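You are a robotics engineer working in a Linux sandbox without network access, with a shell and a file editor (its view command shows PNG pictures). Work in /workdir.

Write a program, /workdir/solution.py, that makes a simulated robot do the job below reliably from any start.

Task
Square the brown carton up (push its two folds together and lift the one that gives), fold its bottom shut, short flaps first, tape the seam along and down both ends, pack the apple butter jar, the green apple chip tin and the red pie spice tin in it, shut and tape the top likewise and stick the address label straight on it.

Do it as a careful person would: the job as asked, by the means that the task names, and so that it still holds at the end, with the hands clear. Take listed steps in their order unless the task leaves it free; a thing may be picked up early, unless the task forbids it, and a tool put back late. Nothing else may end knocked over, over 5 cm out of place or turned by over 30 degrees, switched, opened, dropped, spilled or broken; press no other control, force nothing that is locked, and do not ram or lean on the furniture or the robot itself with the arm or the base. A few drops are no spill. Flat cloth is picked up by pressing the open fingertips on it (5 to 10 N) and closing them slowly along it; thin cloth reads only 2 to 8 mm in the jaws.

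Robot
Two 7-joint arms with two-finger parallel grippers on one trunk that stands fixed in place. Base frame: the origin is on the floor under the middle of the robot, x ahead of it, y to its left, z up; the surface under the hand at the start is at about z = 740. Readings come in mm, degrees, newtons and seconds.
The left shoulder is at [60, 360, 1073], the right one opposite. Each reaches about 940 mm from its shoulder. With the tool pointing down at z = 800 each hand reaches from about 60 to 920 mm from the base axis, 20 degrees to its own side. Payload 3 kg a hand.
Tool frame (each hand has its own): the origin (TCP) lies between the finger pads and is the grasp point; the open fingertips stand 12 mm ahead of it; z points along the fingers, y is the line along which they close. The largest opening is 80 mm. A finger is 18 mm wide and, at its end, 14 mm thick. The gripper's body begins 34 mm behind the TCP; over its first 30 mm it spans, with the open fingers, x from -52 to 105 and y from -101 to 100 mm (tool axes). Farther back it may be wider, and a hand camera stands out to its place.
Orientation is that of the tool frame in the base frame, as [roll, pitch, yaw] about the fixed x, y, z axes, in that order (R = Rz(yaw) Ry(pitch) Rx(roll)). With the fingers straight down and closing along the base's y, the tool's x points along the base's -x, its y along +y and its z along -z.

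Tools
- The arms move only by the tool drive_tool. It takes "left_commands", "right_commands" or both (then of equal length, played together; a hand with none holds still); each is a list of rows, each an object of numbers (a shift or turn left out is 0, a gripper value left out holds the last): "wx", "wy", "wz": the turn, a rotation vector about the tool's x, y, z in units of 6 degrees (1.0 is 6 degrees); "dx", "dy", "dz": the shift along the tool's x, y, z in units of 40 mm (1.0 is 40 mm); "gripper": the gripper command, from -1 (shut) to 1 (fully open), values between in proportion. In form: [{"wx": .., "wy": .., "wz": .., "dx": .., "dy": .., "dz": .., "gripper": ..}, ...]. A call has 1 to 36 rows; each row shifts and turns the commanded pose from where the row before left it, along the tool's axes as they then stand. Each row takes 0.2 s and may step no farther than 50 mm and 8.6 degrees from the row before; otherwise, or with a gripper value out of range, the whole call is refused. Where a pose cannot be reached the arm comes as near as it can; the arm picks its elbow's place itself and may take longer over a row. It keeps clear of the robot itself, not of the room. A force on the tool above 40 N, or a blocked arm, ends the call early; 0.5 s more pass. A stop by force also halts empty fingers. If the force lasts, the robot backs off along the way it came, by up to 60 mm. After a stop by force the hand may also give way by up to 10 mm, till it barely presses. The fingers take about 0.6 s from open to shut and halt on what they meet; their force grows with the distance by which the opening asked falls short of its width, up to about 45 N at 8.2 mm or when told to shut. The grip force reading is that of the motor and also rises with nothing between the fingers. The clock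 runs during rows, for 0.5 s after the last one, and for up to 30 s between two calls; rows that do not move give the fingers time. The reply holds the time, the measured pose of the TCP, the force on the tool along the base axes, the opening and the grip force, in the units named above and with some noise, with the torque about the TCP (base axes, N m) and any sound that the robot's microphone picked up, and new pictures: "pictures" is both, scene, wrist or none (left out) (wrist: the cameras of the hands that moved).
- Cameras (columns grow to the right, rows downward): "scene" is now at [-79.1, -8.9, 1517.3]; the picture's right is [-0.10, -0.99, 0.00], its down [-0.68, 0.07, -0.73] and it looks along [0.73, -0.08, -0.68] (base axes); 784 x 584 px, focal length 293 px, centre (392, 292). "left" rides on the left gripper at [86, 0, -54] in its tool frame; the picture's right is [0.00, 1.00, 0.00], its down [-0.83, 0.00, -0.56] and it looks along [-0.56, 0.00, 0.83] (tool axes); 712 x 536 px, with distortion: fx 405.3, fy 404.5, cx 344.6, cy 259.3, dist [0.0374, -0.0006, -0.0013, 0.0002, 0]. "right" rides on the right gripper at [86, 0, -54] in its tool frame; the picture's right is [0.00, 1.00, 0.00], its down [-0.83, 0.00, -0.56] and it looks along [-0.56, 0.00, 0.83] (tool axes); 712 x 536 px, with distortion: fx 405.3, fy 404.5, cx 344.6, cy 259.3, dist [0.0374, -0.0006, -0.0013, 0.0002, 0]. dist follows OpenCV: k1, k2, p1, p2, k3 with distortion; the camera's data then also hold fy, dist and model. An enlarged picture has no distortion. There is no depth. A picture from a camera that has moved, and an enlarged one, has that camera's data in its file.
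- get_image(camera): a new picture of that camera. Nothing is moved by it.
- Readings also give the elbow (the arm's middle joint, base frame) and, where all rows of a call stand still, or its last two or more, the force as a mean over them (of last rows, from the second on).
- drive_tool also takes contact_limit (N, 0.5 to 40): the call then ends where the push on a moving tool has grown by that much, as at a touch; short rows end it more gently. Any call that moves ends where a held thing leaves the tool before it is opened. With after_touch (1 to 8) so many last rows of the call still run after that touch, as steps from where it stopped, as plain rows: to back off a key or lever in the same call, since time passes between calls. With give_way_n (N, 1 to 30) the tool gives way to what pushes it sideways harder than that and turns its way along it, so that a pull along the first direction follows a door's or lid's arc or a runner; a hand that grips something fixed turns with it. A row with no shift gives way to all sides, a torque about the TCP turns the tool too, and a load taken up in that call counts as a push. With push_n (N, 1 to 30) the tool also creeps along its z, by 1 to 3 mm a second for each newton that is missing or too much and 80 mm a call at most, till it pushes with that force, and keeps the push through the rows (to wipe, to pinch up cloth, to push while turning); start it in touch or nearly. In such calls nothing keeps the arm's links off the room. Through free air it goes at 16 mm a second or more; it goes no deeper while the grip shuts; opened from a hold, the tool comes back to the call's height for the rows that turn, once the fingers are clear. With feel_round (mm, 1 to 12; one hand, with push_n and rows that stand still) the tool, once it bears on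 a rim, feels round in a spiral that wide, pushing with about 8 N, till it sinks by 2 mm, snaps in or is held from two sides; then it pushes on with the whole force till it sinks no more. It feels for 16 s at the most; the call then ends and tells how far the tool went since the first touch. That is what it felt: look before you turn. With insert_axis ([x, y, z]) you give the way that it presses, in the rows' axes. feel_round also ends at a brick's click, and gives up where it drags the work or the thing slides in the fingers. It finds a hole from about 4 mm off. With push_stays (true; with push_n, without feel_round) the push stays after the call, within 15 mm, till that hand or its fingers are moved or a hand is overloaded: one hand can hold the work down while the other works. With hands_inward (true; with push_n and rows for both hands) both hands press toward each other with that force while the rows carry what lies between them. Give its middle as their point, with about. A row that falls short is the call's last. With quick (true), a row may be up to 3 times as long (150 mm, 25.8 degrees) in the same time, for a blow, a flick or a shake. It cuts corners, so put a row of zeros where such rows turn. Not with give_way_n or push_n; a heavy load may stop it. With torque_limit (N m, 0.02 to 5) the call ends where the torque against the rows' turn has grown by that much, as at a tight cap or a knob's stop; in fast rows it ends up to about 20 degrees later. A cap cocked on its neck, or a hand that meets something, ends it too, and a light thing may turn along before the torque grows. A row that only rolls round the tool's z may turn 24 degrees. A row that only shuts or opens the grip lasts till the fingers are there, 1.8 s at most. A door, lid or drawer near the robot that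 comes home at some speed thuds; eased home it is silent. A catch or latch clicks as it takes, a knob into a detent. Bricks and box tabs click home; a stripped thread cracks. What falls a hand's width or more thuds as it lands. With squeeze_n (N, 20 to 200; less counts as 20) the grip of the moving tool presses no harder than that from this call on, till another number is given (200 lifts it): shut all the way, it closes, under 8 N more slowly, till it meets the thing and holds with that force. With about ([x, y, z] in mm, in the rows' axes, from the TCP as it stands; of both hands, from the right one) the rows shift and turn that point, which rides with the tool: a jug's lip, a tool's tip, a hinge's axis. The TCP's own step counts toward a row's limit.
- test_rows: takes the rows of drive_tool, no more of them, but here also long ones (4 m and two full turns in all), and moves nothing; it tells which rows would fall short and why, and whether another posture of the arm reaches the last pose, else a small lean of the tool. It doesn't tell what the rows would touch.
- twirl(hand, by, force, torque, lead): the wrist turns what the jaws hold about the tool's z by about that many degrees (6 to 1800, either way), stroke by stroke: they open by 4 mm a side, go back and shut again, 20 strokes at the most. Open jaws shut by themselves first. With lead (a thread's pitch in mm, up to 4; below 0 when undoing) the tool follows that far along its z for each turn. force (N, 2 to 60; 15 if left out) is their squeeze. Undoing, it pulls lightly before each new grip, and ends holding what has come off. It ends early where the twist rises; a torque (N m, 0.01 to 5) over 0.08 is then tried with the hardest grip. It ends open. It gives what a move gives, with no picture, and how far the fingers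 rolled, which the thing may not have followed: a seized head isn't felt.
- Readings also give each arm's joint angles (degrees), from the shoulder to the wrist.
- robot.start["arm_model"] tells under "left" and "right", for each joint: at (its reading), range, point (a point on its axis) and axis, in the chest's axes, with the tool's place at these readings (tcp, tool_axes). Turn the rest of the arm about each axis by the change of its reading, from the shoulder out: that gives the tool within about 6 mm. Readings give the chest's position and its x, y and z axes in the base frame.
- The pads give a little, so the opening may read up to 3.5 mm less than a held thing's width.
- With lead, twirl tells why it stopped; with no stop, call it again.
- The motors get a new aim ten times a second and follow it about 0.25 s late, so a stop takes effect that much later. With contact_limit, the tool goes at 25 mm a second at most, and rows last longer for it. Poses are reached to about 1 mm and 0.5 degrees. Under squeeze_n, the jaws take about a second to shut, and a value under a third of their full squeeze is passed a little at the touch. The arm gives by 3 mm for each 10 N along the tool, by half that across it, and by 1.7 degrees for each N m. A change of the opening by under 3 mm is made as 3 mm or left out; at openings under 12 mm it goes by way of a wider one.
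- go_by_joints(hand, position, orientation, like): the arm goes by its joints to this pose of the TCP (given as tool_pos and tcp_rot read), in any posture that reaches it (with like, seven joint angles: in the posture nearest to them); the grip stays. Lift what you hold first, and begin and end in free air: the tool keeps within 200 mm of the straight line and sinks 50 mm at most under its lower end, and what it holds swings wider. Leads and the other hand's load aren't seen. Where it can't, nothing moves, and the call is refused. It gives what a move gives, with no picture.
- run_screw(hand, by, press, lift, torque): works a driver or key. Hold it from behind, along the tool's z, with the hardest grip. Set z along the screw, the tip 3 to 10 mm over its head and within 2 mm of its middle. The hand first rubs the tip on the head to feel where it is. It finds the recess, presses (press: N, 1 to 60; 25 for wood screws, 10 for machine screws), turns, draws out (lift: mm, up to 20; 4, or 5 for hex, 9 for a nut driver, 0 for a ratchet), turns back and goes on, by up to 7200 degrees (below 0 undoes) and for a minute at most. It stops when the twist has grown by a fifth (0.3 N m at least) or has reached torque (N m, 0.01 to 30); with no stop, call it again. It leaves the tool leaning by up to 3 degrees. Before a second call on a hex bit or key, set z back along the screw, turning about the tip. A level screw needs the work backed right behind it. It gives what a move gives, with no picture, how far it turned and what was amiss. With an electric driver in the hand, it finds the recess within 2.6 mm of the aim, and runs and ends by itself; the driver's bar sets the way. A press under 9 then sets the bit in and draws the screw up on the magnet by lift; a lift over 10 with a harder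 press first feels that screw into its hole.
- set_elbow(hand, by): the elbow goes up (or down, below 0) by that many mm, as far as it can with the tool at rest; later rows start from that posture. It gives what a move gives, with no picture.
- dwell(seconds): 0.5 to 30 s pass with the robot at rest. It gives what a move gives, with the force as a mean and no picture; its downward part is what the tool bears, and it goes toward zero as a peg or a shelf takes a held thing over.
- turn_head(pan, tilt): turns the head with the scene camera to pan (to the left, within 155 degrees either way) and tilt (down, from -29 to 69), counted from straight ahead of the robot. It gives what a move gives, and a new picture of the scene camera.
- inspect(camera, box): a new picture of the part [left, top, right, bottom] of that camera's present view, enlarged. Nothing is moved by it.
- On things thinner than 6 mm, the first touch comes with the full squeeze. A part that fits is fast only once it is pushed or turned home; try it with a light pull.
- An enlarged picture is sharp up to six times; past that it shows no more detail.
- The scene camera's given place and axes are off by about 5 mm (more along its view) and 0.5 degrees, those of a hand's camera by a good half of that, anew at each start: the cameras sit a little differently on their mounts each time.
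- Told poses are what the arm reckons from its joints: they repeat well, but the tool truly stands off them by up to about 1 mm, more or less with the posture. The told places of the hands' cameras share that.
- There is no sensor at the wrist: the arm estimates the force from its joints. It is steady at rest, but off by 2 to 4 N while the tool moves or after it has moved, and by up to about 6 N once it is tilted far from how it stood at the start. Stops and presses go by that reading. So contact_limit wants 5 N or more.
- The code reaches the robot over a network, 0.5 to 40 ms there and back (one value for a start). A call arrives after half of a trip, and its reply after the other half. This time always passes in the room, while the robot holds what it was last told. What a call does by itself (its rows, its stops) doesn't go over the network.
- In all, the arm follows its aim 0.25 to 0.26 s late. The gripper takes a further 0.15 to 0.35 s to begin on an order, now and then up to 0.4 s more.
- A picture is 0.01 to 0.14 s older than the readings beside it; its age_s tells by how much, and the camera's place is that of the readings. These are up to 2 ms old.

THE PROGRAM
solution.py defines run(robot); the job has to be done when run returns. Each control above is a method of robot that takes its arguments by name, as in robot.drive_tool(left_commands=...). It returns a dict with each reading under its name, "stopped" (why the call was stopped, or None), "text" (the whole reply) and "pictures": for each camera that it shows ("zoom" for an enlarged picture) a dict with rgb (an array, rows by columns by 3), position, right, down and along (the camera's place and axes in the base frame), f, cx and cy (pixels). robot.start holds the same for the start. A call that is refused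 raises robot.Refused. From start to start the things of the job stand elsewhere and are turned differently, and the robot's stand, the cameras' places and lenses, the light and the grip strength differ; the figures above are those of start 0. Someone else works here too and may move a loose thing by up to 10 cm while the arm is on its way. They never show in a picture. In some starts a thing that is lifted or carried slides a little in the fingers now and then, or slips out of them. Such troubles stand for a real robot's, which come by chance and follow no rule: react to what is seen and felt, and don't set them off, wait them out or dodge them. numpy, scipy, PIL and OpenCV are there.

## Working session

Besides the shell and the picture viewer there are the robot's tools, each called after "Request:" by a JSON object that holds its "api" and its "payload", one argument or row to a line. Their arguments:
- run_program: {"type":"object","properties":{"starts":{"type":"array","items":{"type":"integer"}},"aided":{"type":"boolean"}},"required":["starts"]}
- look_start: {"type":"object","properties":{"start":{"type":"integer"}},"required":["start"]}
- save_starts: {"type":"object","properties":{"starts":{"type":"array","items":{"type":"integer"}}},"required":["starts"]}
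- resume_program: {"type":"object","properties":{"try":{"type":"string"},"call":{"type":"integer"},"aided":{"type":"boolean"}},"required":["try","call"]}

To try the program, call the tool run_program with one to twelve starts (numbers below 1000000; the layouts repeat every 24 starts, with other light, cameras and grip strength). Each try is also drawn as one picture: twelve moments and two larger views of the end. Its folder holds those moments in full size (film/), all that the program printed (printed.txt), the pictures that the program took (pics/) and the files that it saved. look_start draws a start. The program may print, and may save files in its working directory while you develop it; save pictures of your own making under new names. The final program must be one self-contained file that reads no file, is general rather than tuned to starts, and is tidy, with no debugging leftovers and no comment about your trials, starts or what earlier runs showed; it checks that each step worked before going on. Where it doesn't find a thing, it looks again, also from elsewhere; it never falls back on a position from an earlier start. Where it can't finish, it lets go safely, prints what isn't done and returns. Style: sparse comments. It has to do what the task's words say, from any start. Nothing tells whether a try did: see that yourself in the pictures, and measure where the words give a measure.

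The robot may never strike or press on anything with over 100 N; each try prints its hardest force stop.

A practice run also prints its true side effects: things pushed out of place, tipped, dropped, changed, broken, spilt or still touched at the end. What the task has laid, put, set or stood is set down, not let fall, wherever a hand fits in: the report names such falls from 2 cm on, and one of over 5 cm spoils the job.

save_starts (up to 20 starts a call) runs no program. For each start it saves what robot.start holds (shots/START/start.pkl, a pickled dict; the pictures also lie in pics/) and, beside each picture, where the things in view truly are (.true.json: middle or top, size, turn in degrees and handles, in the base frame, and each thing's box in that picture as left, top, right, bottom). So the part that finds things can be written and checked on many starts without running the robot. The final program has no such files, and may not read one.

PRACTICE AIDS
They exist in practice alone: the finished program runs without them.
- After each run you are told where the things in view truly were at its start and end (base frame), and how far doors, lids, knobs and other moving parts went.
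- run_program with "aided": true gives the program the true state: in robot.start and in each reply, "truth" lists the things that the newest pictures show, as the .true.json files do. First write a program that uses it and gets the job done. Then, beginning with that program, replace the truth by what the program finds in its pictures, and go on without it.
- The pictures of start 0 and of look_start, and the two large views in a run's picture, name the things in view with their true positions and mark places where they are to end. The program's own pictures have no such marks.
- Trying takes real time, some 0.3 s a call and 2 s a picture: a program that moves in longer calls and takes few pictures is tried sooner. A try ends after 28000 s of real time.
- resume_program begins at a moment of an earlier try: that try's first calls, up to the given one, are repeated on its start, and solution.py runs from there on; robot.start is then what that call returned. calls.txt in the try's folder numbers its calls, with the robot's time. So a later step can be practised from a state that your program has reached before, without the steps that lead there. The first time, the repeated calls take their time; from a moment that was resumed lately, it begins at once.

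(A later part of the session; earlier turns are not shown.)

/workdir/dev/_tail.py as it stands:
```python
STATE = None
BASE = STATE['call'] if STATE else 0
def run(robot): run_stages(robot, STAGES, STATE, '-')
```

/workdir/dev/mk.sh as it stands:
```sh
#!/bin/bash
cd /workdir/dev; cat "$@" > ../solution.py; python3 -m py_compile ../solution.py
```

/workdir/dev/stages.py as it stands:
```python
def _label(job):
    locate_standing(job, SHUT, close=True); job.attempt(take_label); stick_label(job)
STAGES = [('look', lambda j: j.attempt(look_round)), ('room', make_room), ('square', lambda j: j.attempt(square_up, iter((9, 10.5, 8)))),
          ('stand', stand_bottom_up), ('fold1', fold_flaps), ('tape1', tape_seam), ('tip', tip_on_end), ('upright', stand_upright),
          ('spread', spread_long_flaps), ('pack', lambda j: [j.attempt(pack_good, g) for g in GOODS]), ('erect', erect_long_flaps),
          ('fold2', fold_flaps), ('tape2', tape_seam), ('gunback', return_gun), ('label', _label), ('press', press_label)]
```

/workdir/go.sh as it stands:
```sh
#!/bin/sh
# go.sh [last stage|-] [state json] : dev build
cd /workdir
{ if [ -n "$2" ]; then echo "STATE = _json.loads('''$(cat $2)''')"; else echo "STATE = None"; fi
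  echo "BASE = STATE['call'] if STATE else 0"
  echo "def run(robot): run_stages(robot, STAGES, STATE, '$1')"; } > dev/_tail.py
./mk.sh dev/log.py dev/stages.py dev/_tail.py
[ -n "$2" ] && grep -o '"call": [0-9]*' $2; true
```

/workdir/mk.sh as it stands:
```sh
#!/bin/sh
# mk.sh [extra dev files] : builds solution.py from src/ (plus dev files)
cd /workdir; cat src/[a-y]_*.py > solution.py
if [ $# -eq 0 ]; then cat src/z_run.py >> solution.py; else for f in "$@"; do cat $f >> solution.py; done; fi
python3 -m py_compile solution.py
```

```bash
cd /workdir && cat src/f_job.py src/g_square.py
```

```text
# ---------------------------------------------------------------- the job's state

Site = namedtuple('Site', 'work flat shelf')


class Job:
    def __init__(self, robot):
        self.arms = Arms(robot)
        self.eyes = Eyes(self.arms)
        self.goods = {}  # those that stand on the table
        self.box = self.gun = self.gun_home = self.label = self.site = None
        self.bottom_up = True

    def rim(self):
        """The height of the upper long flaps' hinges."""
        return TABLE + 2 * LONG_HINGE + (FLAP if self.bottom_up else CARD / 2) + 0.5

    def on_box(self, along, across, z):
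        return level(self.box, z) + along * heading(self.box[2]) + across * heading(self.box[2] + 90)

    def attempt(self, step, *arguments, tries=3):
        """Repeats a step, which looks afresh each time, until it works."""
        for tries_left in reversed(range(tries)):
            try:
                return step(self, *arguments)
            except Trouble as trouble:
                if not tries_left:
                    raise
                print(f'Trying again: {trouble}')
                self.arms.let_go()

    def locate_good(self, good):
        others = [(self.gun, 170)]
        self.goods[good] = self.eyes.search(good.name, lambda view, table: find_good(view, table, good, others), 'left')

    def locate_flat_carton(self):
        self.arms.home()
        place = find_flat_carton(self.eyes.zoom_at(self.box, 230), self.eyes.table)
        self.box = self.eyes.search('flat carton', find_flat_carton, 'left') if place is None else place

    def locate_box(self, name, shape, extra=(), doubt=(), above=0):
        """Fits the carton's place, and any extra parameters of its shape, near where it should be."""
        self.arms.home()
        views = [self.eyes.zoom_at(self.box, 150, 260)]
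        options = dict(doubt=V(30, 30, 15, *doubt))
        for shifts in ([(0, 0)], [(x, y) for x in (-70, 0, 70) for y in (-70, 0, 70)]):
            starts = [V(*self.box + V(*shift, 0), *extra) for shift in shifts]
            found = best_fit(shape, starts, views[0], 'card', 0.62, reaches=(30, 20, 10, 5, 3, 2), **options)
            if found is not None:
                break
        else:
            raise Trouble(f'the carton is not seen {name}')
        if above:
            views.append(self.eyes.look_over('left', found, above, 170, found[2] + 180))
            found, _ = fit(shape, found, views, 'card', (5, 3, 2), **options)
        self.box = found[:3]
        return found[3:], views


def look_round(job):
    """Finds everything and picks the places to work at."""
    eyes = job.eyes
    job.arms.home()
    job.box = eyes.survey()
    job.gun = job.gun_home = eyes.search('tape gun', find_gun, 'right')
    job.label = eyes.search('address label', find_label, 'right')
    for good in GOODS:
        job.locate_good(good)
    feeder_side = feeder_outline(job.label)[:, 1].max()
    table = eyes.table
    free_to = table.front + 380 if table.leaflet is None else table.leaflet[:, 0].min()
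    x = max(table.front + 90, min(610, free_to - 225))
    flat = V(x, max(40, feeder_side + 305), -90)
    # This turn of the seam leaves the taping arm the most room in its joints.
    work = V(x, max(10, feeder_side + 130), np.interp(x, (550, 610, 640), (8, 1, -3)))
    job.site = Site(work, flat, max(flat[1] + 335, job.box[1] + 250))


# ---------------------------------------------------------------- the jar and the tins

HAND_POINTS = np.vstack([block((-9, 9), (-54, -40, 40, 54), (TIP,)), block((-9, 9), (-66, 66), (-9,)),
                         block((-28, 28), range(-102, 103, 17), (-37,)), block((-52,), (-20, 20), (-45,)),
                         block((50, 68, 86), (-13, 13), (-37,)), block((105,), (-13, 13), (-52,))])
FIRM, SHALLOW = 18, 4  # how far under a good's top the TCP holds it


def clasp(place, z, azimuth, tilt):
    """A hand pose with the camera toward the azimuth; a positive tilt raises the camera."""
    side = heading(azimuth)
    return pose(level(place, z), aim(sin(tilt) * side - cos(tilt) * Z, side))


def best_clasp(good, goods, tilts, depth):
    """The left hand's grasp that keeps clearest of the other goods and of its joints' limits, or None."""
    options = []
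    for tilt in tilts:
        for azimuth in range(75, 256, 15):
            T = clasp(goods[good], TABLE + good.height - depth, azimuth, tilt)
            points = carry(T, HAND_POINTS)
            room = min([apart(p, place) - other.radius for other, place in goods.items() if other != good
                        for p in points[points[:, 2] < TABLE + other.height + 8]], default=50)
            margin = leeway('left', T, shifted(T, 110 * Z)) if room > 7 else -1
            if margin > 5:
                options.append((min(room, 25) + min(margin, 25) - 0.3 * abs(tilt) - 0.04 * abs(azimuth - 180), tilt, T))
    return max(options, key=lambda option: option[0])[1:] if options else None


def packable(good, goods):
    return best_clasp(good, goods, [good.tilt], SHALLOW) is not None


def holds(arms, good):
    return abs(arms.opening('left') + 1.5 - 2 * good.lid_radius) < 6


def take_good(job, good, T):
    arms, top = job.arms, TABLE + good.height
    arms.go('left', [shifted(T, 130 * Z), pose(level(T[:3, 3], top + 50), T[:3, :3])], jaws=80)
    arms.go('left', pose(level(T[:3, 3], top + 26), T[:3, :3]), step=15, wait=2)
    place = best_fit(lambda p: lid(good, p), [T[:2, 3]], job.eyes.look('left'), good.colour, 0.4, reaches=(10, 5, 3))
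    if place is None or apart(place, T[:3, 3]) > 10:
        raise Trouble(f'the {good.name} is not where it was')
    T = pose(level(place, T[2, 3]), T[:3, :3])
    if arms.go('left', T, step=10, wait=1, contact_limit=9):
        raise Trouble(f'the fingers struck the {good.name}')
    arms.grip('left', 0)
    if not holds(arms, good):
        raise Trouble(f'the fingers missed the {good.name}')
    return T


def shelf_place(job, good):
    """A free place beside the working area from which this good, and those already there, can be packed."""
    table, shelf = job.eyes.table, job.site.shelf
    near = max(table.front + 50, 480)
    spots = block(np.arange(near, 810, 20), np.arange(shelf, table.left - 45, 20), (0,))[:, :2]
    for spot in sorted(spots, key=lambda p: p[0] + 0.7 * p[1]):
        goods = {**job.goods, good: spot}
        if all(apart(spot, place) > 95 for other, place in goods.items() if other != good):
            if all(packable(other, goods) for other in goods if other == good or shelved(job, other)):
                return spot
    raise Trouble(f'there is no room to put the {good.name} aside')


def shelved(job, good):
    return job.goods[good][1] > job.site.shelf - 8 and packable(good, job.goods)


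def put_one_aside(job):
    arms = job.arms
    for good in GOODS:
        job.locate_good(good)
    for good in sorted(GOODS, key=lambda g: -g.tilt):
        grasp = None if shelved(job, good) else best_clasp(good, job.goods, (0, -15, -25, -35, -42), FIRM)
        if grasp is not None:
            break
    else:
        if all(shelved(job, good) for good in GOODS):
            return
        raise Trouble('the goods stand so that the hand cannot take them')
    tilt, T = grasp
    spot = shelf_place(job, good)
    release = best_clasp(good, {**job.goods, good: spot}, [tilt], FIRM)
    if release is None:
        raise Trouble(f'the {good.name} cannot be set down aside')
    T, U = take_good(job, good, T), release[1]
    arms.go('left', [shifted(T, 92 * Z), shifted(U, 92 * Z), shifted(U, 22 * Z)], step=28)
    if not holds(arms, good):
        raise Trouble(f'the {good.name} slipped out of the fingers')
    arms.go('left', U, step=5, wait=1, contact_limit=7)
    arms.grip('left', 80)
    arms.go('left', shifted(U, 110 * Z), step=25)
    job.goods[good] = spot


def make_room(job):
    for _ in range(6):
        if all(shelved(job, good) for good in GOODS):
            return
        job.attempt(put_one_aside)
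    raise Trouble('the goods are still in the way')


# ---------------------------------------------------------------- squaring the carton up

def slide_carton(job):
    """Draws the flat carton, with two fingertips on it, to where both hands get at its folds."""
    arms, goal = job.arms, job.site.flat
    for _ in range(5):
        job.locate_flat_carton()
        turn = np.clip(wrap(goal[2] - job.box[2]), -110, 110)
        if apart(job.box, goal) < 12 and abs(turn) < 5:
            return
        T = pose(level(job.box, TABLE + 25), down(180 - turn / 2))
        arms.go('left', [shifted(T, 120 * Z), shifted(T, 12 * Z)], jaws=80)
        arms.go('left', shifted(T, -3 * Z), step=4)
        arms.go('left', [], wait=4, push_n=12)
        arms.sync('left')
        T = arms.aimed['left']
        way = [T] * 3 + [pose(V(T[0, 3], goal[1], T[2, 3]), T[:3, :3]), pose(level(goal, T[2, 3]), down(180 + turn / 2))]
        arms.go('left', way, step=12, turn=4, push_n=12)
        arms.sync('left')
        arms.go('left', shifted(arms.aimed['left'], 120 * Z), wait=2)
        arms.sync('left')
        job.box = V(*goal[:2], job.box[2] + turn)
    raise Trouble('the flat carton does not follow the fingers')


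class Folds:
    """Hand poses at the lying carton: u runs along the wall on the table, from its middle to the right."""
    LEFT_TIP, OPENING = V(-9, 0, TIP), 36

    def __init__(self, arms, place, corner):
        self.arms, self.right = arms, heading(place[2])
        self.ahead = np.cross(Z, self.right)
        self.origin = level(place) - 70 * cos(corner) * self.right

    def left_at(self, u, z, lean=0):
        R = aim(rot(self.ahead, -lean) @ -Z, -self.right)
        return pose(self.origin + u * self.right + z * Z - R @ self.LEFT_TIP, R)

    def right_tip(self, finger):
        return V(0, finger * self.OPENING / 2, TIP)

    def right_at(self, u, z, lean=20, finger=-1):
        R = aim(rot(self.ahead, lean) @ -Z, -self.ahead)
        return pose(self.origin + u * self.right + z * Z - R @ self.right_tip(finger), R)

    def where(self, hand, tip):
        p = carry(self.arms.pose(hand), tip) - self.origin
        return p @ self.right, p[2]

    def squeeze(self):
        return (self.arms.force('right') - self.arms.force('left')) @ self.right / 2


def open_carton(job, height):
    """Pushes the folds together, the right one at that height, and lifts it; the right hand stays on it."""
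    arms = job.arms
    folds = Folds(arms, job.box, 2)

    def beside(inward):
        return folds.left_at(inward - 114, 1.5), folds.right_at(254 - inward, height)

    def tips():
        return folds.where('left', folds.LEFT_TIP)[0], folds.where('right', folds.right_tip(-1))[0]

    def follow(legs, **options):
        """Each leg: the corner's angle, the fingers' preload, the left end's rise and the left hand's lean."""
        lefts = [folds.left_at(left + 140 * (1 - cos(corner)) - 4 * sin(corner) + 200 * (1 - cos(rise)) + preload,
                               1.5 + 200 * sin(rise), lean) for corner, preload, rise, lean in legs]
        rights = [folds.right_at(right - preload, 140 * sin(corner) + 1) for corner, preload, _, _ in legs]
        arms.move(lefts, rights, **options)

    arms.move(folds.left_at(-114, 130), folds.right_at(254, 130), jaws={'left': 45, 'right': folds.OPENING})
    arms.move(folds.left_at(-114, 35), folds.right_at(254, 40), step=30)
    if arms.move(*beside(0), step=8, wait=2, contact_limit=12):
        raise Trouble('a finger struck the flat carton')
    idle, inward = folds.squeeze(), 12
    while True:
        arms.move(*beside(inward), step=3, wait=2)
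        if folds.squeeze() - idle > 29:
            break
        inward += min(8, (32 - folds.squeeze() + idle) * 0.42)
        if inward > 42:
            arms.move(*beside(0), step=5)
            raise Trouble('the folds do not push back')
    left, right = tips()
    give = (inward - 114 - left + right - 254 + inward) / 2
    follow([(6, give, 0, 0), (10, give, 0, 0), (14, give * 0.8, 0, 0), (20, give * 0.45, 0, 0)], step=5, wait=1)
    if right - left - np.ptp(tips()) < 4.2:
        arms.move(*[[near, far] for near, far in zip(beside(14), beside(0))], step=5)
        raise Trouble('the fold does not give')
    follow([(30, 4, 0, 0), (40, 2, 0, 0), (48, 1, 0, 0), (54, 1, 2, 14), (62, 1, 4, 27), (72, 0, 7, 38),
            (80, 0, 7, 40), (88, 0, 7, 40)], step=7, turn=4)
    T = arms.aimed['right']
    arms.go('right', [T] * 4 + [shifted(T, -15 * folds.right)], step=4, push_n=17, push_stays=True)
    T = arms.aimed['left']
    arms.go('left', [shifted(T, -15 * folds.right), shifted(T, 20 * Z - 45 * folds.right)], step=8)
    arms.go('left', [shifted(T, 130 * Z - 110 * folds.right), HOME['left']])
    return folds


def overbend(job, folds, seconds):
    """Leans the walls well past upright and holds them there, since card springs back."""
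    arms, tip = job.arms, folds.right_tip(1)
    arms.go('right', shifted(arms.aimed['right'], -25 * folds.right), step=5, push_n=14)
    foot = folds.where('right', tip)[0] - 140 * cos(104)

    def on_corner(corner, dz, lean=4):
        return folds.right_at(foot + 140 * cos(corner), 140 * sin(corner) + dz, lean, 1)

    arms.go('right', [on_corner(110, 5, 14), on_corner(117, 4, 8), on_corner(125, 4), on_corner(133, 4)], step=7)
    arms.go('right', [], wait=8, push_n=9, push_stays=True)
    arms.call('dwell', seconds=seconds)
    u, z = folds.where('right', tip)
    foot, dz = u - 140 * cos(135), z - 140 * sin(135)
    arms.go('right', [on_corner(corner, dz - 2) for corner in (128, 120, 112, 105, 97, 90)] + [on_corner(90, dz + 12)], step=7)
    arms.go('right', [on_corner(90, dz + 90), HOME['right']], wait=2)
    arms.sync()
    job.box = V(*(folds.origin + (foot - 100) * folds.right)[:2], job.box[2])


def locate_lying(job, corner=90):
    (corner,), _ = job.locate_box('opened up', lambda p: lying_carton(p[:3], p[3]), (corner,), (20,))
    return corner


def square_up(job, heights):
    slide_carton(job)
    overbend(job, open_carton(job, next(heights)), 28)
    corner = locate_lying(job)
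    if abs(corner - 90) > 8:
        raise Trouble(f'the carton stands at {corner:.0f} degrees, not square')


def hang_by_flap(job, hinge, way):
    """Pinches a level flap whose hinge lies along `way` from the hand, lifts the carton and lets it hang."""
    arms = job.arms
    R = aim(cos(20) * way - sin(20) * Z, np.cross(Z, way))
    T = pose(hinge - 47 * R[:, 2], R)
    arms.go('left', [shifted(T, 70 * Z - 70 * R[:, 2]), shifted(T, -55 * R[:, 2])], jaws=78)
    arms.go('left', T, step=15)
    if not 1 < arms.grip('left', 0, wait=3) < 7:
        raise Trouble('the fingers missed the flap')
    return T


def stand_bottom_up(job):
    arms, work = job.arms, job.site.work
    corner = locate_lying(job)
    right = heading(job.box[2])
    ahead = np.cross(Z, right)
    T = hang_by_flap(job, level(job.box, TABLE + 145) + 70 * cos(corner) * right - LONG_HINGE * ahead, ahead)
    hanging = pose(level(job.box, TABLE + 290), down(90))
    U = pose(level(work, TABLE + 223) + HALF_WIDTH * heading(work[2] + 90), down(work[2] + 180))
    arms.go('left', [shifted(T, 50 * Z), between(shifted(T, 130 * Z), hanging, 0.5), hanging, shifted(U, 45 * Z)], step=25, turn=6)
    arms.go('left', U, step=8, wait=2)
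    arms.grip('left', 30)
    arms.go('left', shifted(U, 60 * Z), step=15)
    job.box = work.copy()
    locate_standing(job, OPEN)
```

```bash
cd /workdir && cat src/h_close.py src/i_tape.py src/j_pack.py src/k_label.py
```

```text
# ---------------------------------------------------------------- folding the flaps

def locate_standing(job, flaps, close=False):
    """Flaps are counted far, left, near, right. Returns their angles."""
    def shape(p):
        return standing_carton(p[:3], p[3:7], p[7], job.bottom_up)

    above = job.rim() - TABLE + 290 if close else 0
    found, views = job.locate_box('standing', shape, (*flaps, 90), (6, 6, 6, 6, 4), above)
    return found[:4], views


def touching(R, point, normal):
    """The pose with axes R whose fingertips touch, at point, a face with that outward normal."""
    return pose(point - R @ V(9 * np.clip(-5 * R[:, 0] @ normal, -1, 1), 0, TIP), R)


def preload(angle):
    return np.interp(angle, (0, 30), (3, 1))


def fold_short(job, hand):
    """Shut fingertips follow a short flap's edge past level: the left hand the near one, the right the far one."""
    arms, sign = job.arms, 1 if hand == 'left' else -1
    inward, side = sign * heading(job.box[2]), sign * heading(job.box[2] + 90)
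    hinge = job.on_box(-sign * HALF_LENGTH, sign * 27, job.rim() - 4)
    most = 108 if job.bottom_up else 104

    def edge(angle, dz):
        lean = 0 if hand == 'left' else np.interp(angle, (20, 65), (20, 0))
        R = aim(-cos(lean) * Z - sin(lean) * side, side)
        tip = hinge + (70 * sin(angle) - 4) * inward + (70 * cos(angle) + 1.75 * sin(angle) + dz) * Z + 9 * side
        return pose(tip - R @ V(9, 0, TIP), R)

    arms.go(hand, [edge(0, 70), edge(0, 14)], jaws=0, step=30)
    arms.go(hand, edge(0, -3), step=7, wait=1)
    arms.go(hand, [edge(a, -preload(a)) for a in range(5, 31, 5)], step=6)
    arms.go(hand, [edge(a, -1) for a in np.linspace(40, most, 8)], step=10, wait=3)
    arms.go(hand, [edge(a, 2) for a in np.linspace(most, 50, 5)] + [edge(50, 15)], step=14)
    arms.go(hand, [edge(50, 110), HOME[hand]])


def long_edge(job, hand, angle, dz):
    """Shut fingertips on the edge of the long flap on that hand's side."""
    inward = heading(job.box[2] + (-90 if hand == 'left' else 90))
    tilt = np.interp(angle, (0, 50), (28, 42))
    R = aim(sin(tilt) * inward - cos(tilt) * Z, -inward)
    along, outer = sin(angle) * inward + cos(angle) * Z, sin(angle) * Z - cos(angle) * inward
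    edge = level(job.box, job.rim()) - HALF_WIDTH * inward + 70 * along + (1.75 + 9 * max(0, sin(angle + tilt - 90))) * outer
    return pose(edge + dz * Z - TIP * R[:, 2], R)


def long_arc(job, hand, first, last, steps):
    return [long_edge(job, hand, a, -preload(a)) for a in np.linspace(first, last, steps)]


def leave_long(job, hand):
    arms = job.arms
    arms.go(hand, [long_edge(job, hand, a, 3) for a in np.linspace(90, 35, 5)] + [long_edge(job, hand, 35, 40)], step=14)
    arms.go(hand, [long_edge(job, hand, 20, 100), HOME[hand]])


def fold_right_long(job, start):
    """The left hand keeps both short flaps down until the long one is over them."""
    arms, left = job.arms, heading(job.box[2] + 90)

    def hold(dz):
        return pose(job.on_box(0, 33, job.rim() - 4 + TIP + dz), down(job.box[2] + 90))

    over = long_edge(job, 'right', start, 20)
    arms.move([hold(150), hold(55)], [shifted(over, 70 * Z - 60 * left), over], jaws={'left': 80, 'right': 0}, step=30)
    arms.go('left', hold(1), step=8, wait=1)
    arms.go('right', long_arc(job, 'right', start, start, 1), step=7, wait=2)
    arms.go('right', long_arc(job, 'right', start + 5, 35, 8), step=7)
    arms.go('left', [hold(30), shifted(hold(90), 4 * left), shifted(hold(170), 60 * left), HOME['left']], step=30)
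    arms.go('right', long_arc(job, 'right', 45, 91, 6), step=9, wait=3)
    leave_long(job, 'right')


def fold_left_long(job, start):
    arms = job.arms
    arms.go('left', [long_edge(job, 'left', start, 80), long_edge(job, 'left', start, 14)], jaws=0, step=30)
    arms.go('left', long_arc(job, 'left', start, start, 1), step=7, wait=1)
    arms.go('left', long_arc(job, 'left', start + 5, 30, 7) + long_arc(job, 'left', 40, 91, 6), step=9, wait=3)
    leave_long(job, 'left')


def fold_flaps(job):
    start = -4 if job.bottom_up else -15
    lean = 0 if job.bottom_up else -11
    locate_standing(job, (0, lean, 0, lean), close=True)
    fold_short(job, 'left')
    locate_standing(job, (0, lean, 56, lean), close=True)
    fold_short(job, 'right')
    locate_standing(job, (56, lean, 56, lean), close=True)
    fold_right_long(job, start)
    locate_standing(job, (60, lean, 60, 47), close=True)
    fold_left_long(job, start)
    locate_standing(job, (60, 47, 60, 47), close=True)


# ---------------------------------------------------------------- taping

# The hand in the gun's frame. So tilted, the camera's housing backs the handle against the roll's weight.
GUN_GRIP = pose((-40, -18.4, 4), aim(V(sin(17), 0, -cos(17)), -X))
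GUN_SLIDING_GRIP = pose((-45, -18.4, 13), aim(-Z, -X))
ROLLER = V(141.5, -51.9, -1)


def locate_gun(job):
    job.gun = job.eyes.search('tape gun', find_gun, 'right')
    T = gun_frame(job.gun) @ GUN_GRIP
    job.arms.go('right', shifted(T, 110 * Z - 25 * heading(job.gun[2])), jaws=50, wait=2)
    place = best_fit(gun_red_parts, [job.gun], job.eyes.look('right'), 'red', 0.6, reaches=(10, 5, 3, 2))
    if place is None:
        raise Trouble('the tape gun is not where it was')
    job.gun = place


def grip_gun(job, grip):
    arms, T = job.arms, gun_frame(job.gun) @ grip
    arms.go('right', shifted(T, 42 * Z), jaws=50, step=25)
    if arms.go('right', T, step=10, wait=1, contact_limit=12):
        raise Trouble('the fingers struck the tape gun')
    if not 16 < arms.grip('right', 0) < 26:
        raise Trouble('the fingers missed the tape gun')
    return T


def slide_gun(job, to):
    arms, T = job.arms, grip_gun(job, GUN_SLIDING_GRIP)
    U = gun_frame(to) @ GUN_SLIDING_GRIP
    arms.go('right', [shifted(T, 1.5 * Z), shifted(U, 1.5 * Z), U], step=12, wait=1)
    arms.grip('right', 50, wait=1)
    arms.go('right', shifted(U, 45 * Z), step=20)
    job.gun = to


def room_for_gun(job):
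    """The nearest place for the gun where the hand that holds it keeps clear of the label feeder."""
    outline = cv2.convexHull(np.vstack([feeder_outline(job.label), *label_sheet(job.label)])[:, :2].astype(np.float32))
    for shift in range(0, 90, 5):
        place = job.gun - shift * heading(job.gun[2] + 90)
        points = carry(gun_frame(place) @ GUN_GRIP, HAND_POINTS)
        if all(cv2.pointPolygonTest(outline, tuple(p[:2]), True) < -14 for p in points[points[:, 2] < LABEL_Z + 30]):
            break
    return place


def take_gun(job):
    locate_gun(job)
    place = room_for_gun(job)
    if apart(place, job.gun) > 7:
        slide_gun(job, place)
        locate_gun(job)
    T = grip_gun(job, GUN_GRIP)
    job.arms.go('right', shifted(T, 120 * Z), step=15, wait=2)


def put_gun_down(job):
    arms, T = job.arms, gun_frame(job.gun) @ GUN_GRIP
    arms.go('right', [shifted(T, 280 * Z), shifted(T, 25 * Z)], step=30, turn=6)
    arms.go('right', shifted(T, 0.5 * Z), step=5, wait=2, contact_limit=9)
    arms.grip('right', 50, wait=1)
    arms.go('right', shifted(T, 100 * Z), step=25)


def return_gun(job):
    locate_gun(job)
    if apart(job.gun, job.gun_home) > 15:
        slide_gun(job, job.gun_home)
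    job.arms.home()


def roller_at(job, along, z, lean):
    """The hand's pose for the gun with its roller there on the seam, its handle leaning away from the robot."""
    ahead = heading(job.box[2])
    nose, roll_side = -cos(lean) * Z - sin(lean) * ahead, cos(lean) * ahead - sin(lean) * Z
    R = np.column_stack([nose, roll_side, np.cross(nose, roll_side)])
    return pose(job.on_box(along, 0, z) - R @ ROLLER, R) @ GUN_GRIP


def hold_flaps(job):
    def hold(dz):
        return pose(job.on_box(-75, 0, job.rim() + 2 + TIP + dz), down(job.box[2] + 180))

    job.arms.go('left', [hold(110), hold(60)], jaws=70, step=30)
    job.arms.go('left', hold(-6), step=8, wait=2)


def hold_from_the_side(job):
    """Once tape holds the far half of the seam, the left hand makes way for the gun."""
    arms, top = job.arms, job.rim() + 1.75
    ahead, left = heading(job.box[2]), heading(job.box[2] + 90)

    def side(dz):
        return touching(aim(-left - Z, left), job.on_box(10, 48, top + dz), Z)

    T = arms.aimed['left']
    arms.go('left', shifted(T, 25 * Z), step=8)
    arms.go('left', [shifted(T, 40 * Z + 60 * left - 20 * ahead), shifted(T, 60 * Z + 160 * left - 20 * ahead),
                     shifted(side(60), 110 * left), side(25)], jaws=60)
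    arms.go('left', side(-4), step=8, wait=2)


def run_tape(job):
    """Up the far wall, along the seam and down the near wall, where a tilt of the gun cuts the tape."""
    arms, top = job.arms, job.rim() + 1.75

    def at(along, dz, lean):
        return roller_at(job, along, top + dz, lean)

    arms.go('right', [shifted(arms.aimed['right'], 200 * Z), at(150, 65, 5)], step=30, turn=6)
    arms.go('right', at(135, -55, 5), step=20, wait=2)
    arms.go('right', at(111, -55, 5), step=5, wait=2)
    arms.go('right', [at(111, -20, 5)] + [at(103.75 + 8 * cos(a), 10 * sin(a), 5 + a / 9) for a in (0, 30, 60, 90)], step=6)
    arms.go('right', at(20, 10, 15), step=8, wait=1)
    hold_from_the_side(job)
    arms.go('right', at(-100, 10, 15), step=10)
    arms.go('right', [at(-103.75 - 8 * sin(a), 10 * cos(a), 15 - a * 70 / 90) for a in range(0, 91, 15)], step=12, turn=5)
    arms.go('right', at(-111.5, -73, -55), step=8, wait=1)
    arms.go('right', at(-113, -73, -35), turn=3, wait=2)
    arms.go('right', [at(-135, -68, -35), at(-135, 40, -15)], step=15, turn=4)
    T = arms.aimed['left']
    arms.go('left', [shifted(T, 30 * Z), shifted(T, 80 * Z + 80 * heading(job.box[2] + 90)), HOME['left']], step=30)
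    arms.go('right', at(-60, 90, 5), step=30, turn=6)


def tape_seam(job):
    job.attempt(take_gun)
    hold_flaps(job)
    run_tape(job)
    put_gun_down(job)
    locate_standing(job, SHUT, close=True)


# ---------------------------------------------------------------- turning over and packing

def tip_on_end(job):
    """Two level hands take the carton by its long walls and turn it a quarter, its bottom going away."""
    arms, start = job.arms, job.box.copy()
    ahead, left = heading(start[2]), heading(start[2] + 90)
    back, up = 62, 150
    reach = HALF_LENGTH + CARD / 2 + back
    end = level(job.site.work) + 60 * ahead + 90 * Y

    def hands(legs, off):
        """Each leg: the angle turned, the height of the grip and how far it has come to the end."""
        grip = level(start) - back * ahead
        return [[pose(grip + t * (end - grip) + z * Z + side * (85.5 + off) * left, rot(left, angle) @ aim(-side * left, Z))
                 for angle, z, t in legs] for side in (1, -1)]

    arms.move(*hands([(0, 240, 0)], 55), jaws={'left': 34, 'right': 34})
    arms.move(*hands([(0, up, 0)], 16), step=25)
    arms.move(*hands([(0, up, 0)], -4), step=5, wait=2)
    way = [(a, up * cos(a) + reach * sin(a) + 14, a / 90) for a in range(0, 91, 10)]
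    arms.move(*hands(way, -4), step=15, turn=6)
    arms.move(*hands([(90, reach - 1, 1)], -4), step=4, wait=1)
    arms.move(*hands([(90, reach - 1, 1)], 10), step=5)
    arms.move(*hands([(90, reach + 50, 1)], 30), step=25)
    job.box = V(*(end + (LONG_HINGE + FLAP - up) * ahead)[:2], start[2])


def stand_upright(job):
    arms, work = job.arms, job.site.work
    job.locate_box('on its end', carton_on_end)
    ahead = heading(job.box[2])
    T = hang_by_flap(job, level(job.box, TABLE + 2 * HALF_LENGTH + CARD / 2) - SHORT_HINGE * ahead, ahead)
    hanging = pose(level(job.box, TABLE + 270), down(job.box[2] + 90))
    U = pose(level(work, TABLE + 150) + HALF_LENGTH * heading(work[2]), down(work[2] + 90))
    arms.go('left', [shifted(T, 50 * Z), between(shifted(T, 90 * Z), hanging, 0.5), hanging, shifted(U, 45 * Z)], step=25, turn=6)
    arms.go('left', U, step=8, wait=2)
    arms.grip('left', 30)
    arms.go('left', shifted(U, 60 * Z), step=15)
    job.box, job.bottom_up = work.copy(), False
    locate_standing(job, OPEN, close=True)


def spread_long_flaps(job):
    """Bends them outward, so that the hand's body can come down to the rim."""
    def at(hand, angle, off=0, up=0):
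        inward = heading(job.box[2] + (-90 if hand == 'left' else 90))
        along, inner = sin(angle) * inward + cos(angle) * Z, cos(angle) * inward - sin(angle) * Z
        point = level(job.box, job.rim() + up) - HALF_WIDTH * inward + 48 * along + (1.75 + off) * inner
        return touching(aim(sin(20) * inward - cos(20) * Z, -inward), point, inner)

    arms = job.arms
    arms.move(*[[at(h, 0, -30, 120), at(h, 0, 16, 50)] for h in HANDS], jaws={'left': 60, 'right': 60})
    arms.move(*[[at(h, 0, 16)] + [at(h, a) for a in range(-10, -101, -15)] for h in HANDS], step=10, wait=2)
    arms.move(*[[at(h, -70), at(h, -45, 5), at(h, -45, 5, 100), HOME[h]] for h in HANDS], step=25)


def erect_long_flaps(job):
    """Pushes them just past upright; they spring back to lean out a little, clear of the short flaps."""
    def at(hand, angle, off=0, up=0):
        inward = heading(job.box[2] + (-90 if hand == 'left' else 90))
        along, outer = sin(angle) * inward + cos(angle) * Z, sin(angle) * Z - cos(angle) * inward
        R = aim(sin(22) * inward - cos(22) * Z, -inward)
        point = level(job.box, job.rim() + up) - (HALF_WIDTH + off) * inward + 52 * along + 1.75 * outer
        return pose(point - R @ V(-9, 0, TIP), R)

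    arms = job.arms
    arms.move(*[[at(h, -50, 35, 100), at(h, -50, 35)] for h in HANDS], jaws={'left': 60, 'right': 60}, step=30)
    arms.move(*[[at(h, a) for a in np.linspace(-50, 7, 6)] for h in HANDS], step=12, wait=2)
    arms.move(*[[at(h, -38), at(h, -38, 20, 100), HOME[h]] for h in HANDS], step=25)


def pack_good(job, good):
    arms = job.arms
    locate_standing(job, (0, -48, 0, -48))
    job.locate_good(good)
    grasp = best_clasp(good, job.goods, [good.tilt], SHALLOW)
    if grasp is None:
        raise Trouble(f'the hand cannot get at the {good.name}')
    T = take_good(job, good, grasp[1])
    width = arms.opening('left')
    # As deep as the hand's body goes, lying on the spread flaps.
    z = job.rim() + 2 - 37 * cos(good.tilt) + 22 * abs(sin(good.tilt))
    U = clasp(job.on_box(good.along, 0, 0), z, job.box[2] + 180, good.tilt)
    high = job.rim() + FLAP + good.height + 15
    arms.go('left', [pose(level(P[:3, 3], high), P[:3, :3]) for P in (T, U)] + [shifted(U, 60 * Z)], step=25)
    if not holds(arms, good):
        raise Trouble(f'the {good.name} slipped out of the fingers')
    arms.go('left', U, step=8, wait=2)
    arms.grip('left', width + 12)
    arms.go('left', pose(level(U[:3, 3], high), U[:3, :3]), step=25)
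    del job.goods[good]
    job.eyes.look_over('left', job.box, 330, 110, job.box[2] + 180)


# ---------------------------------------------------------------- the label

LABEL_POSTURE = (-40, 30, 55, 144, -140, 45, 40)


def pinch_at(tip, azimuth, pitch):
    """The right hand with one finger over the other, their tips at that point."""
    R = aim(cos(pitch) * heading(azimuth) - sin(pitch) * Z, heading(azimuth - 90))
    return pose(tip - TIP * R[:, 2], R)


def take_label(job):
    """Pinches the end that stands out from the feeder and peels the label back off its liner."""
    arms, eyes = job.arms, job.eyes
    job.label = eyes.search('address label', find_label, 'right')
    view = eyes.look_over('right', job.label, 270, 110, job.label[2] + 180)
    place = best_fit(label_sheet, [job.label], view, 'white', 0.6, reaches=(8, 4, 2))
    if place is None:
        raise Trouble('the address label is not where it was')
    ahead = heading(place[2])
    tip = level(place, LABEL_Z) - 41 * ahead

    def at(along, dz):
        return pinch_at(tip + along * ahead + dz * Z, place[2], 42)

    arms.swing('right', at(-60, 130), LABEL_POSTURE)
    arms.go('right', [at(-60, 130), at(-45, 0)], jaws=40, step=25)
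    arms.go('right', at(0, 0), step=8, wait=1)
    eyes.look('right')
    arms.go('right', at(0, 7), jaws=0, step=2, wait=3)
    peel = [at(8 + n - (8 + n) * cos(45), (8 + n) * sin(45)) for n in (10, 40, 80, 120, 150)]
    arms.go('right', peel, step=8, wait=2)
    eyes.look('right')


def stick_label(job):
    """Lets the hanging end land first and lays the rest down from there."""
    arms, azimuth = job.arms, job.box[2]
    far_end = job.on_box(52, -29, job.rim() + 2)

    def at(along, dz):
        return pinch_at(far_end + along * heading(azimuth) + dz * Z, azimuth, 40)

    arms.go('right', [shifted(arms.aimed['right'], 50 * Z), at(-57, 130), at(-57, 88)], step=25, wait=3)
    arms.go('right', [at(-57, 76), at(-68, 66), at(-80, 47), at(-89, 28), at(-93, 19)], step=4, wait=1)
    arms.grip('right', 20, wait=3)
    arms.go('right', [at(-105, 21), at(-125, 24)], step=3, wait=1)
    arms.go('right', at(-140, 70), step=10)


def press_label(job):
    arms = job.arms
    locate_standing(job, SHUT, close=True)
    for along in (38, 13, -13, -38):
        T = pose(job.on_box(along, -29, job.rim() + 2 + TIP), down(job.box[2] + 180))
        arms.go('left', shifted(T, 14 * Z), jaws=30, step=25)
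        arms.go('left', shifted(T, -3 * Z), step=5, wait=2)
        arms.go('left', shifted(T, 14 * Z), step=8)
    locate_standing(job, SHUT, close=True)
```

```bash
cd /workdir; ./go.sh -
```

```text
(no output)
```

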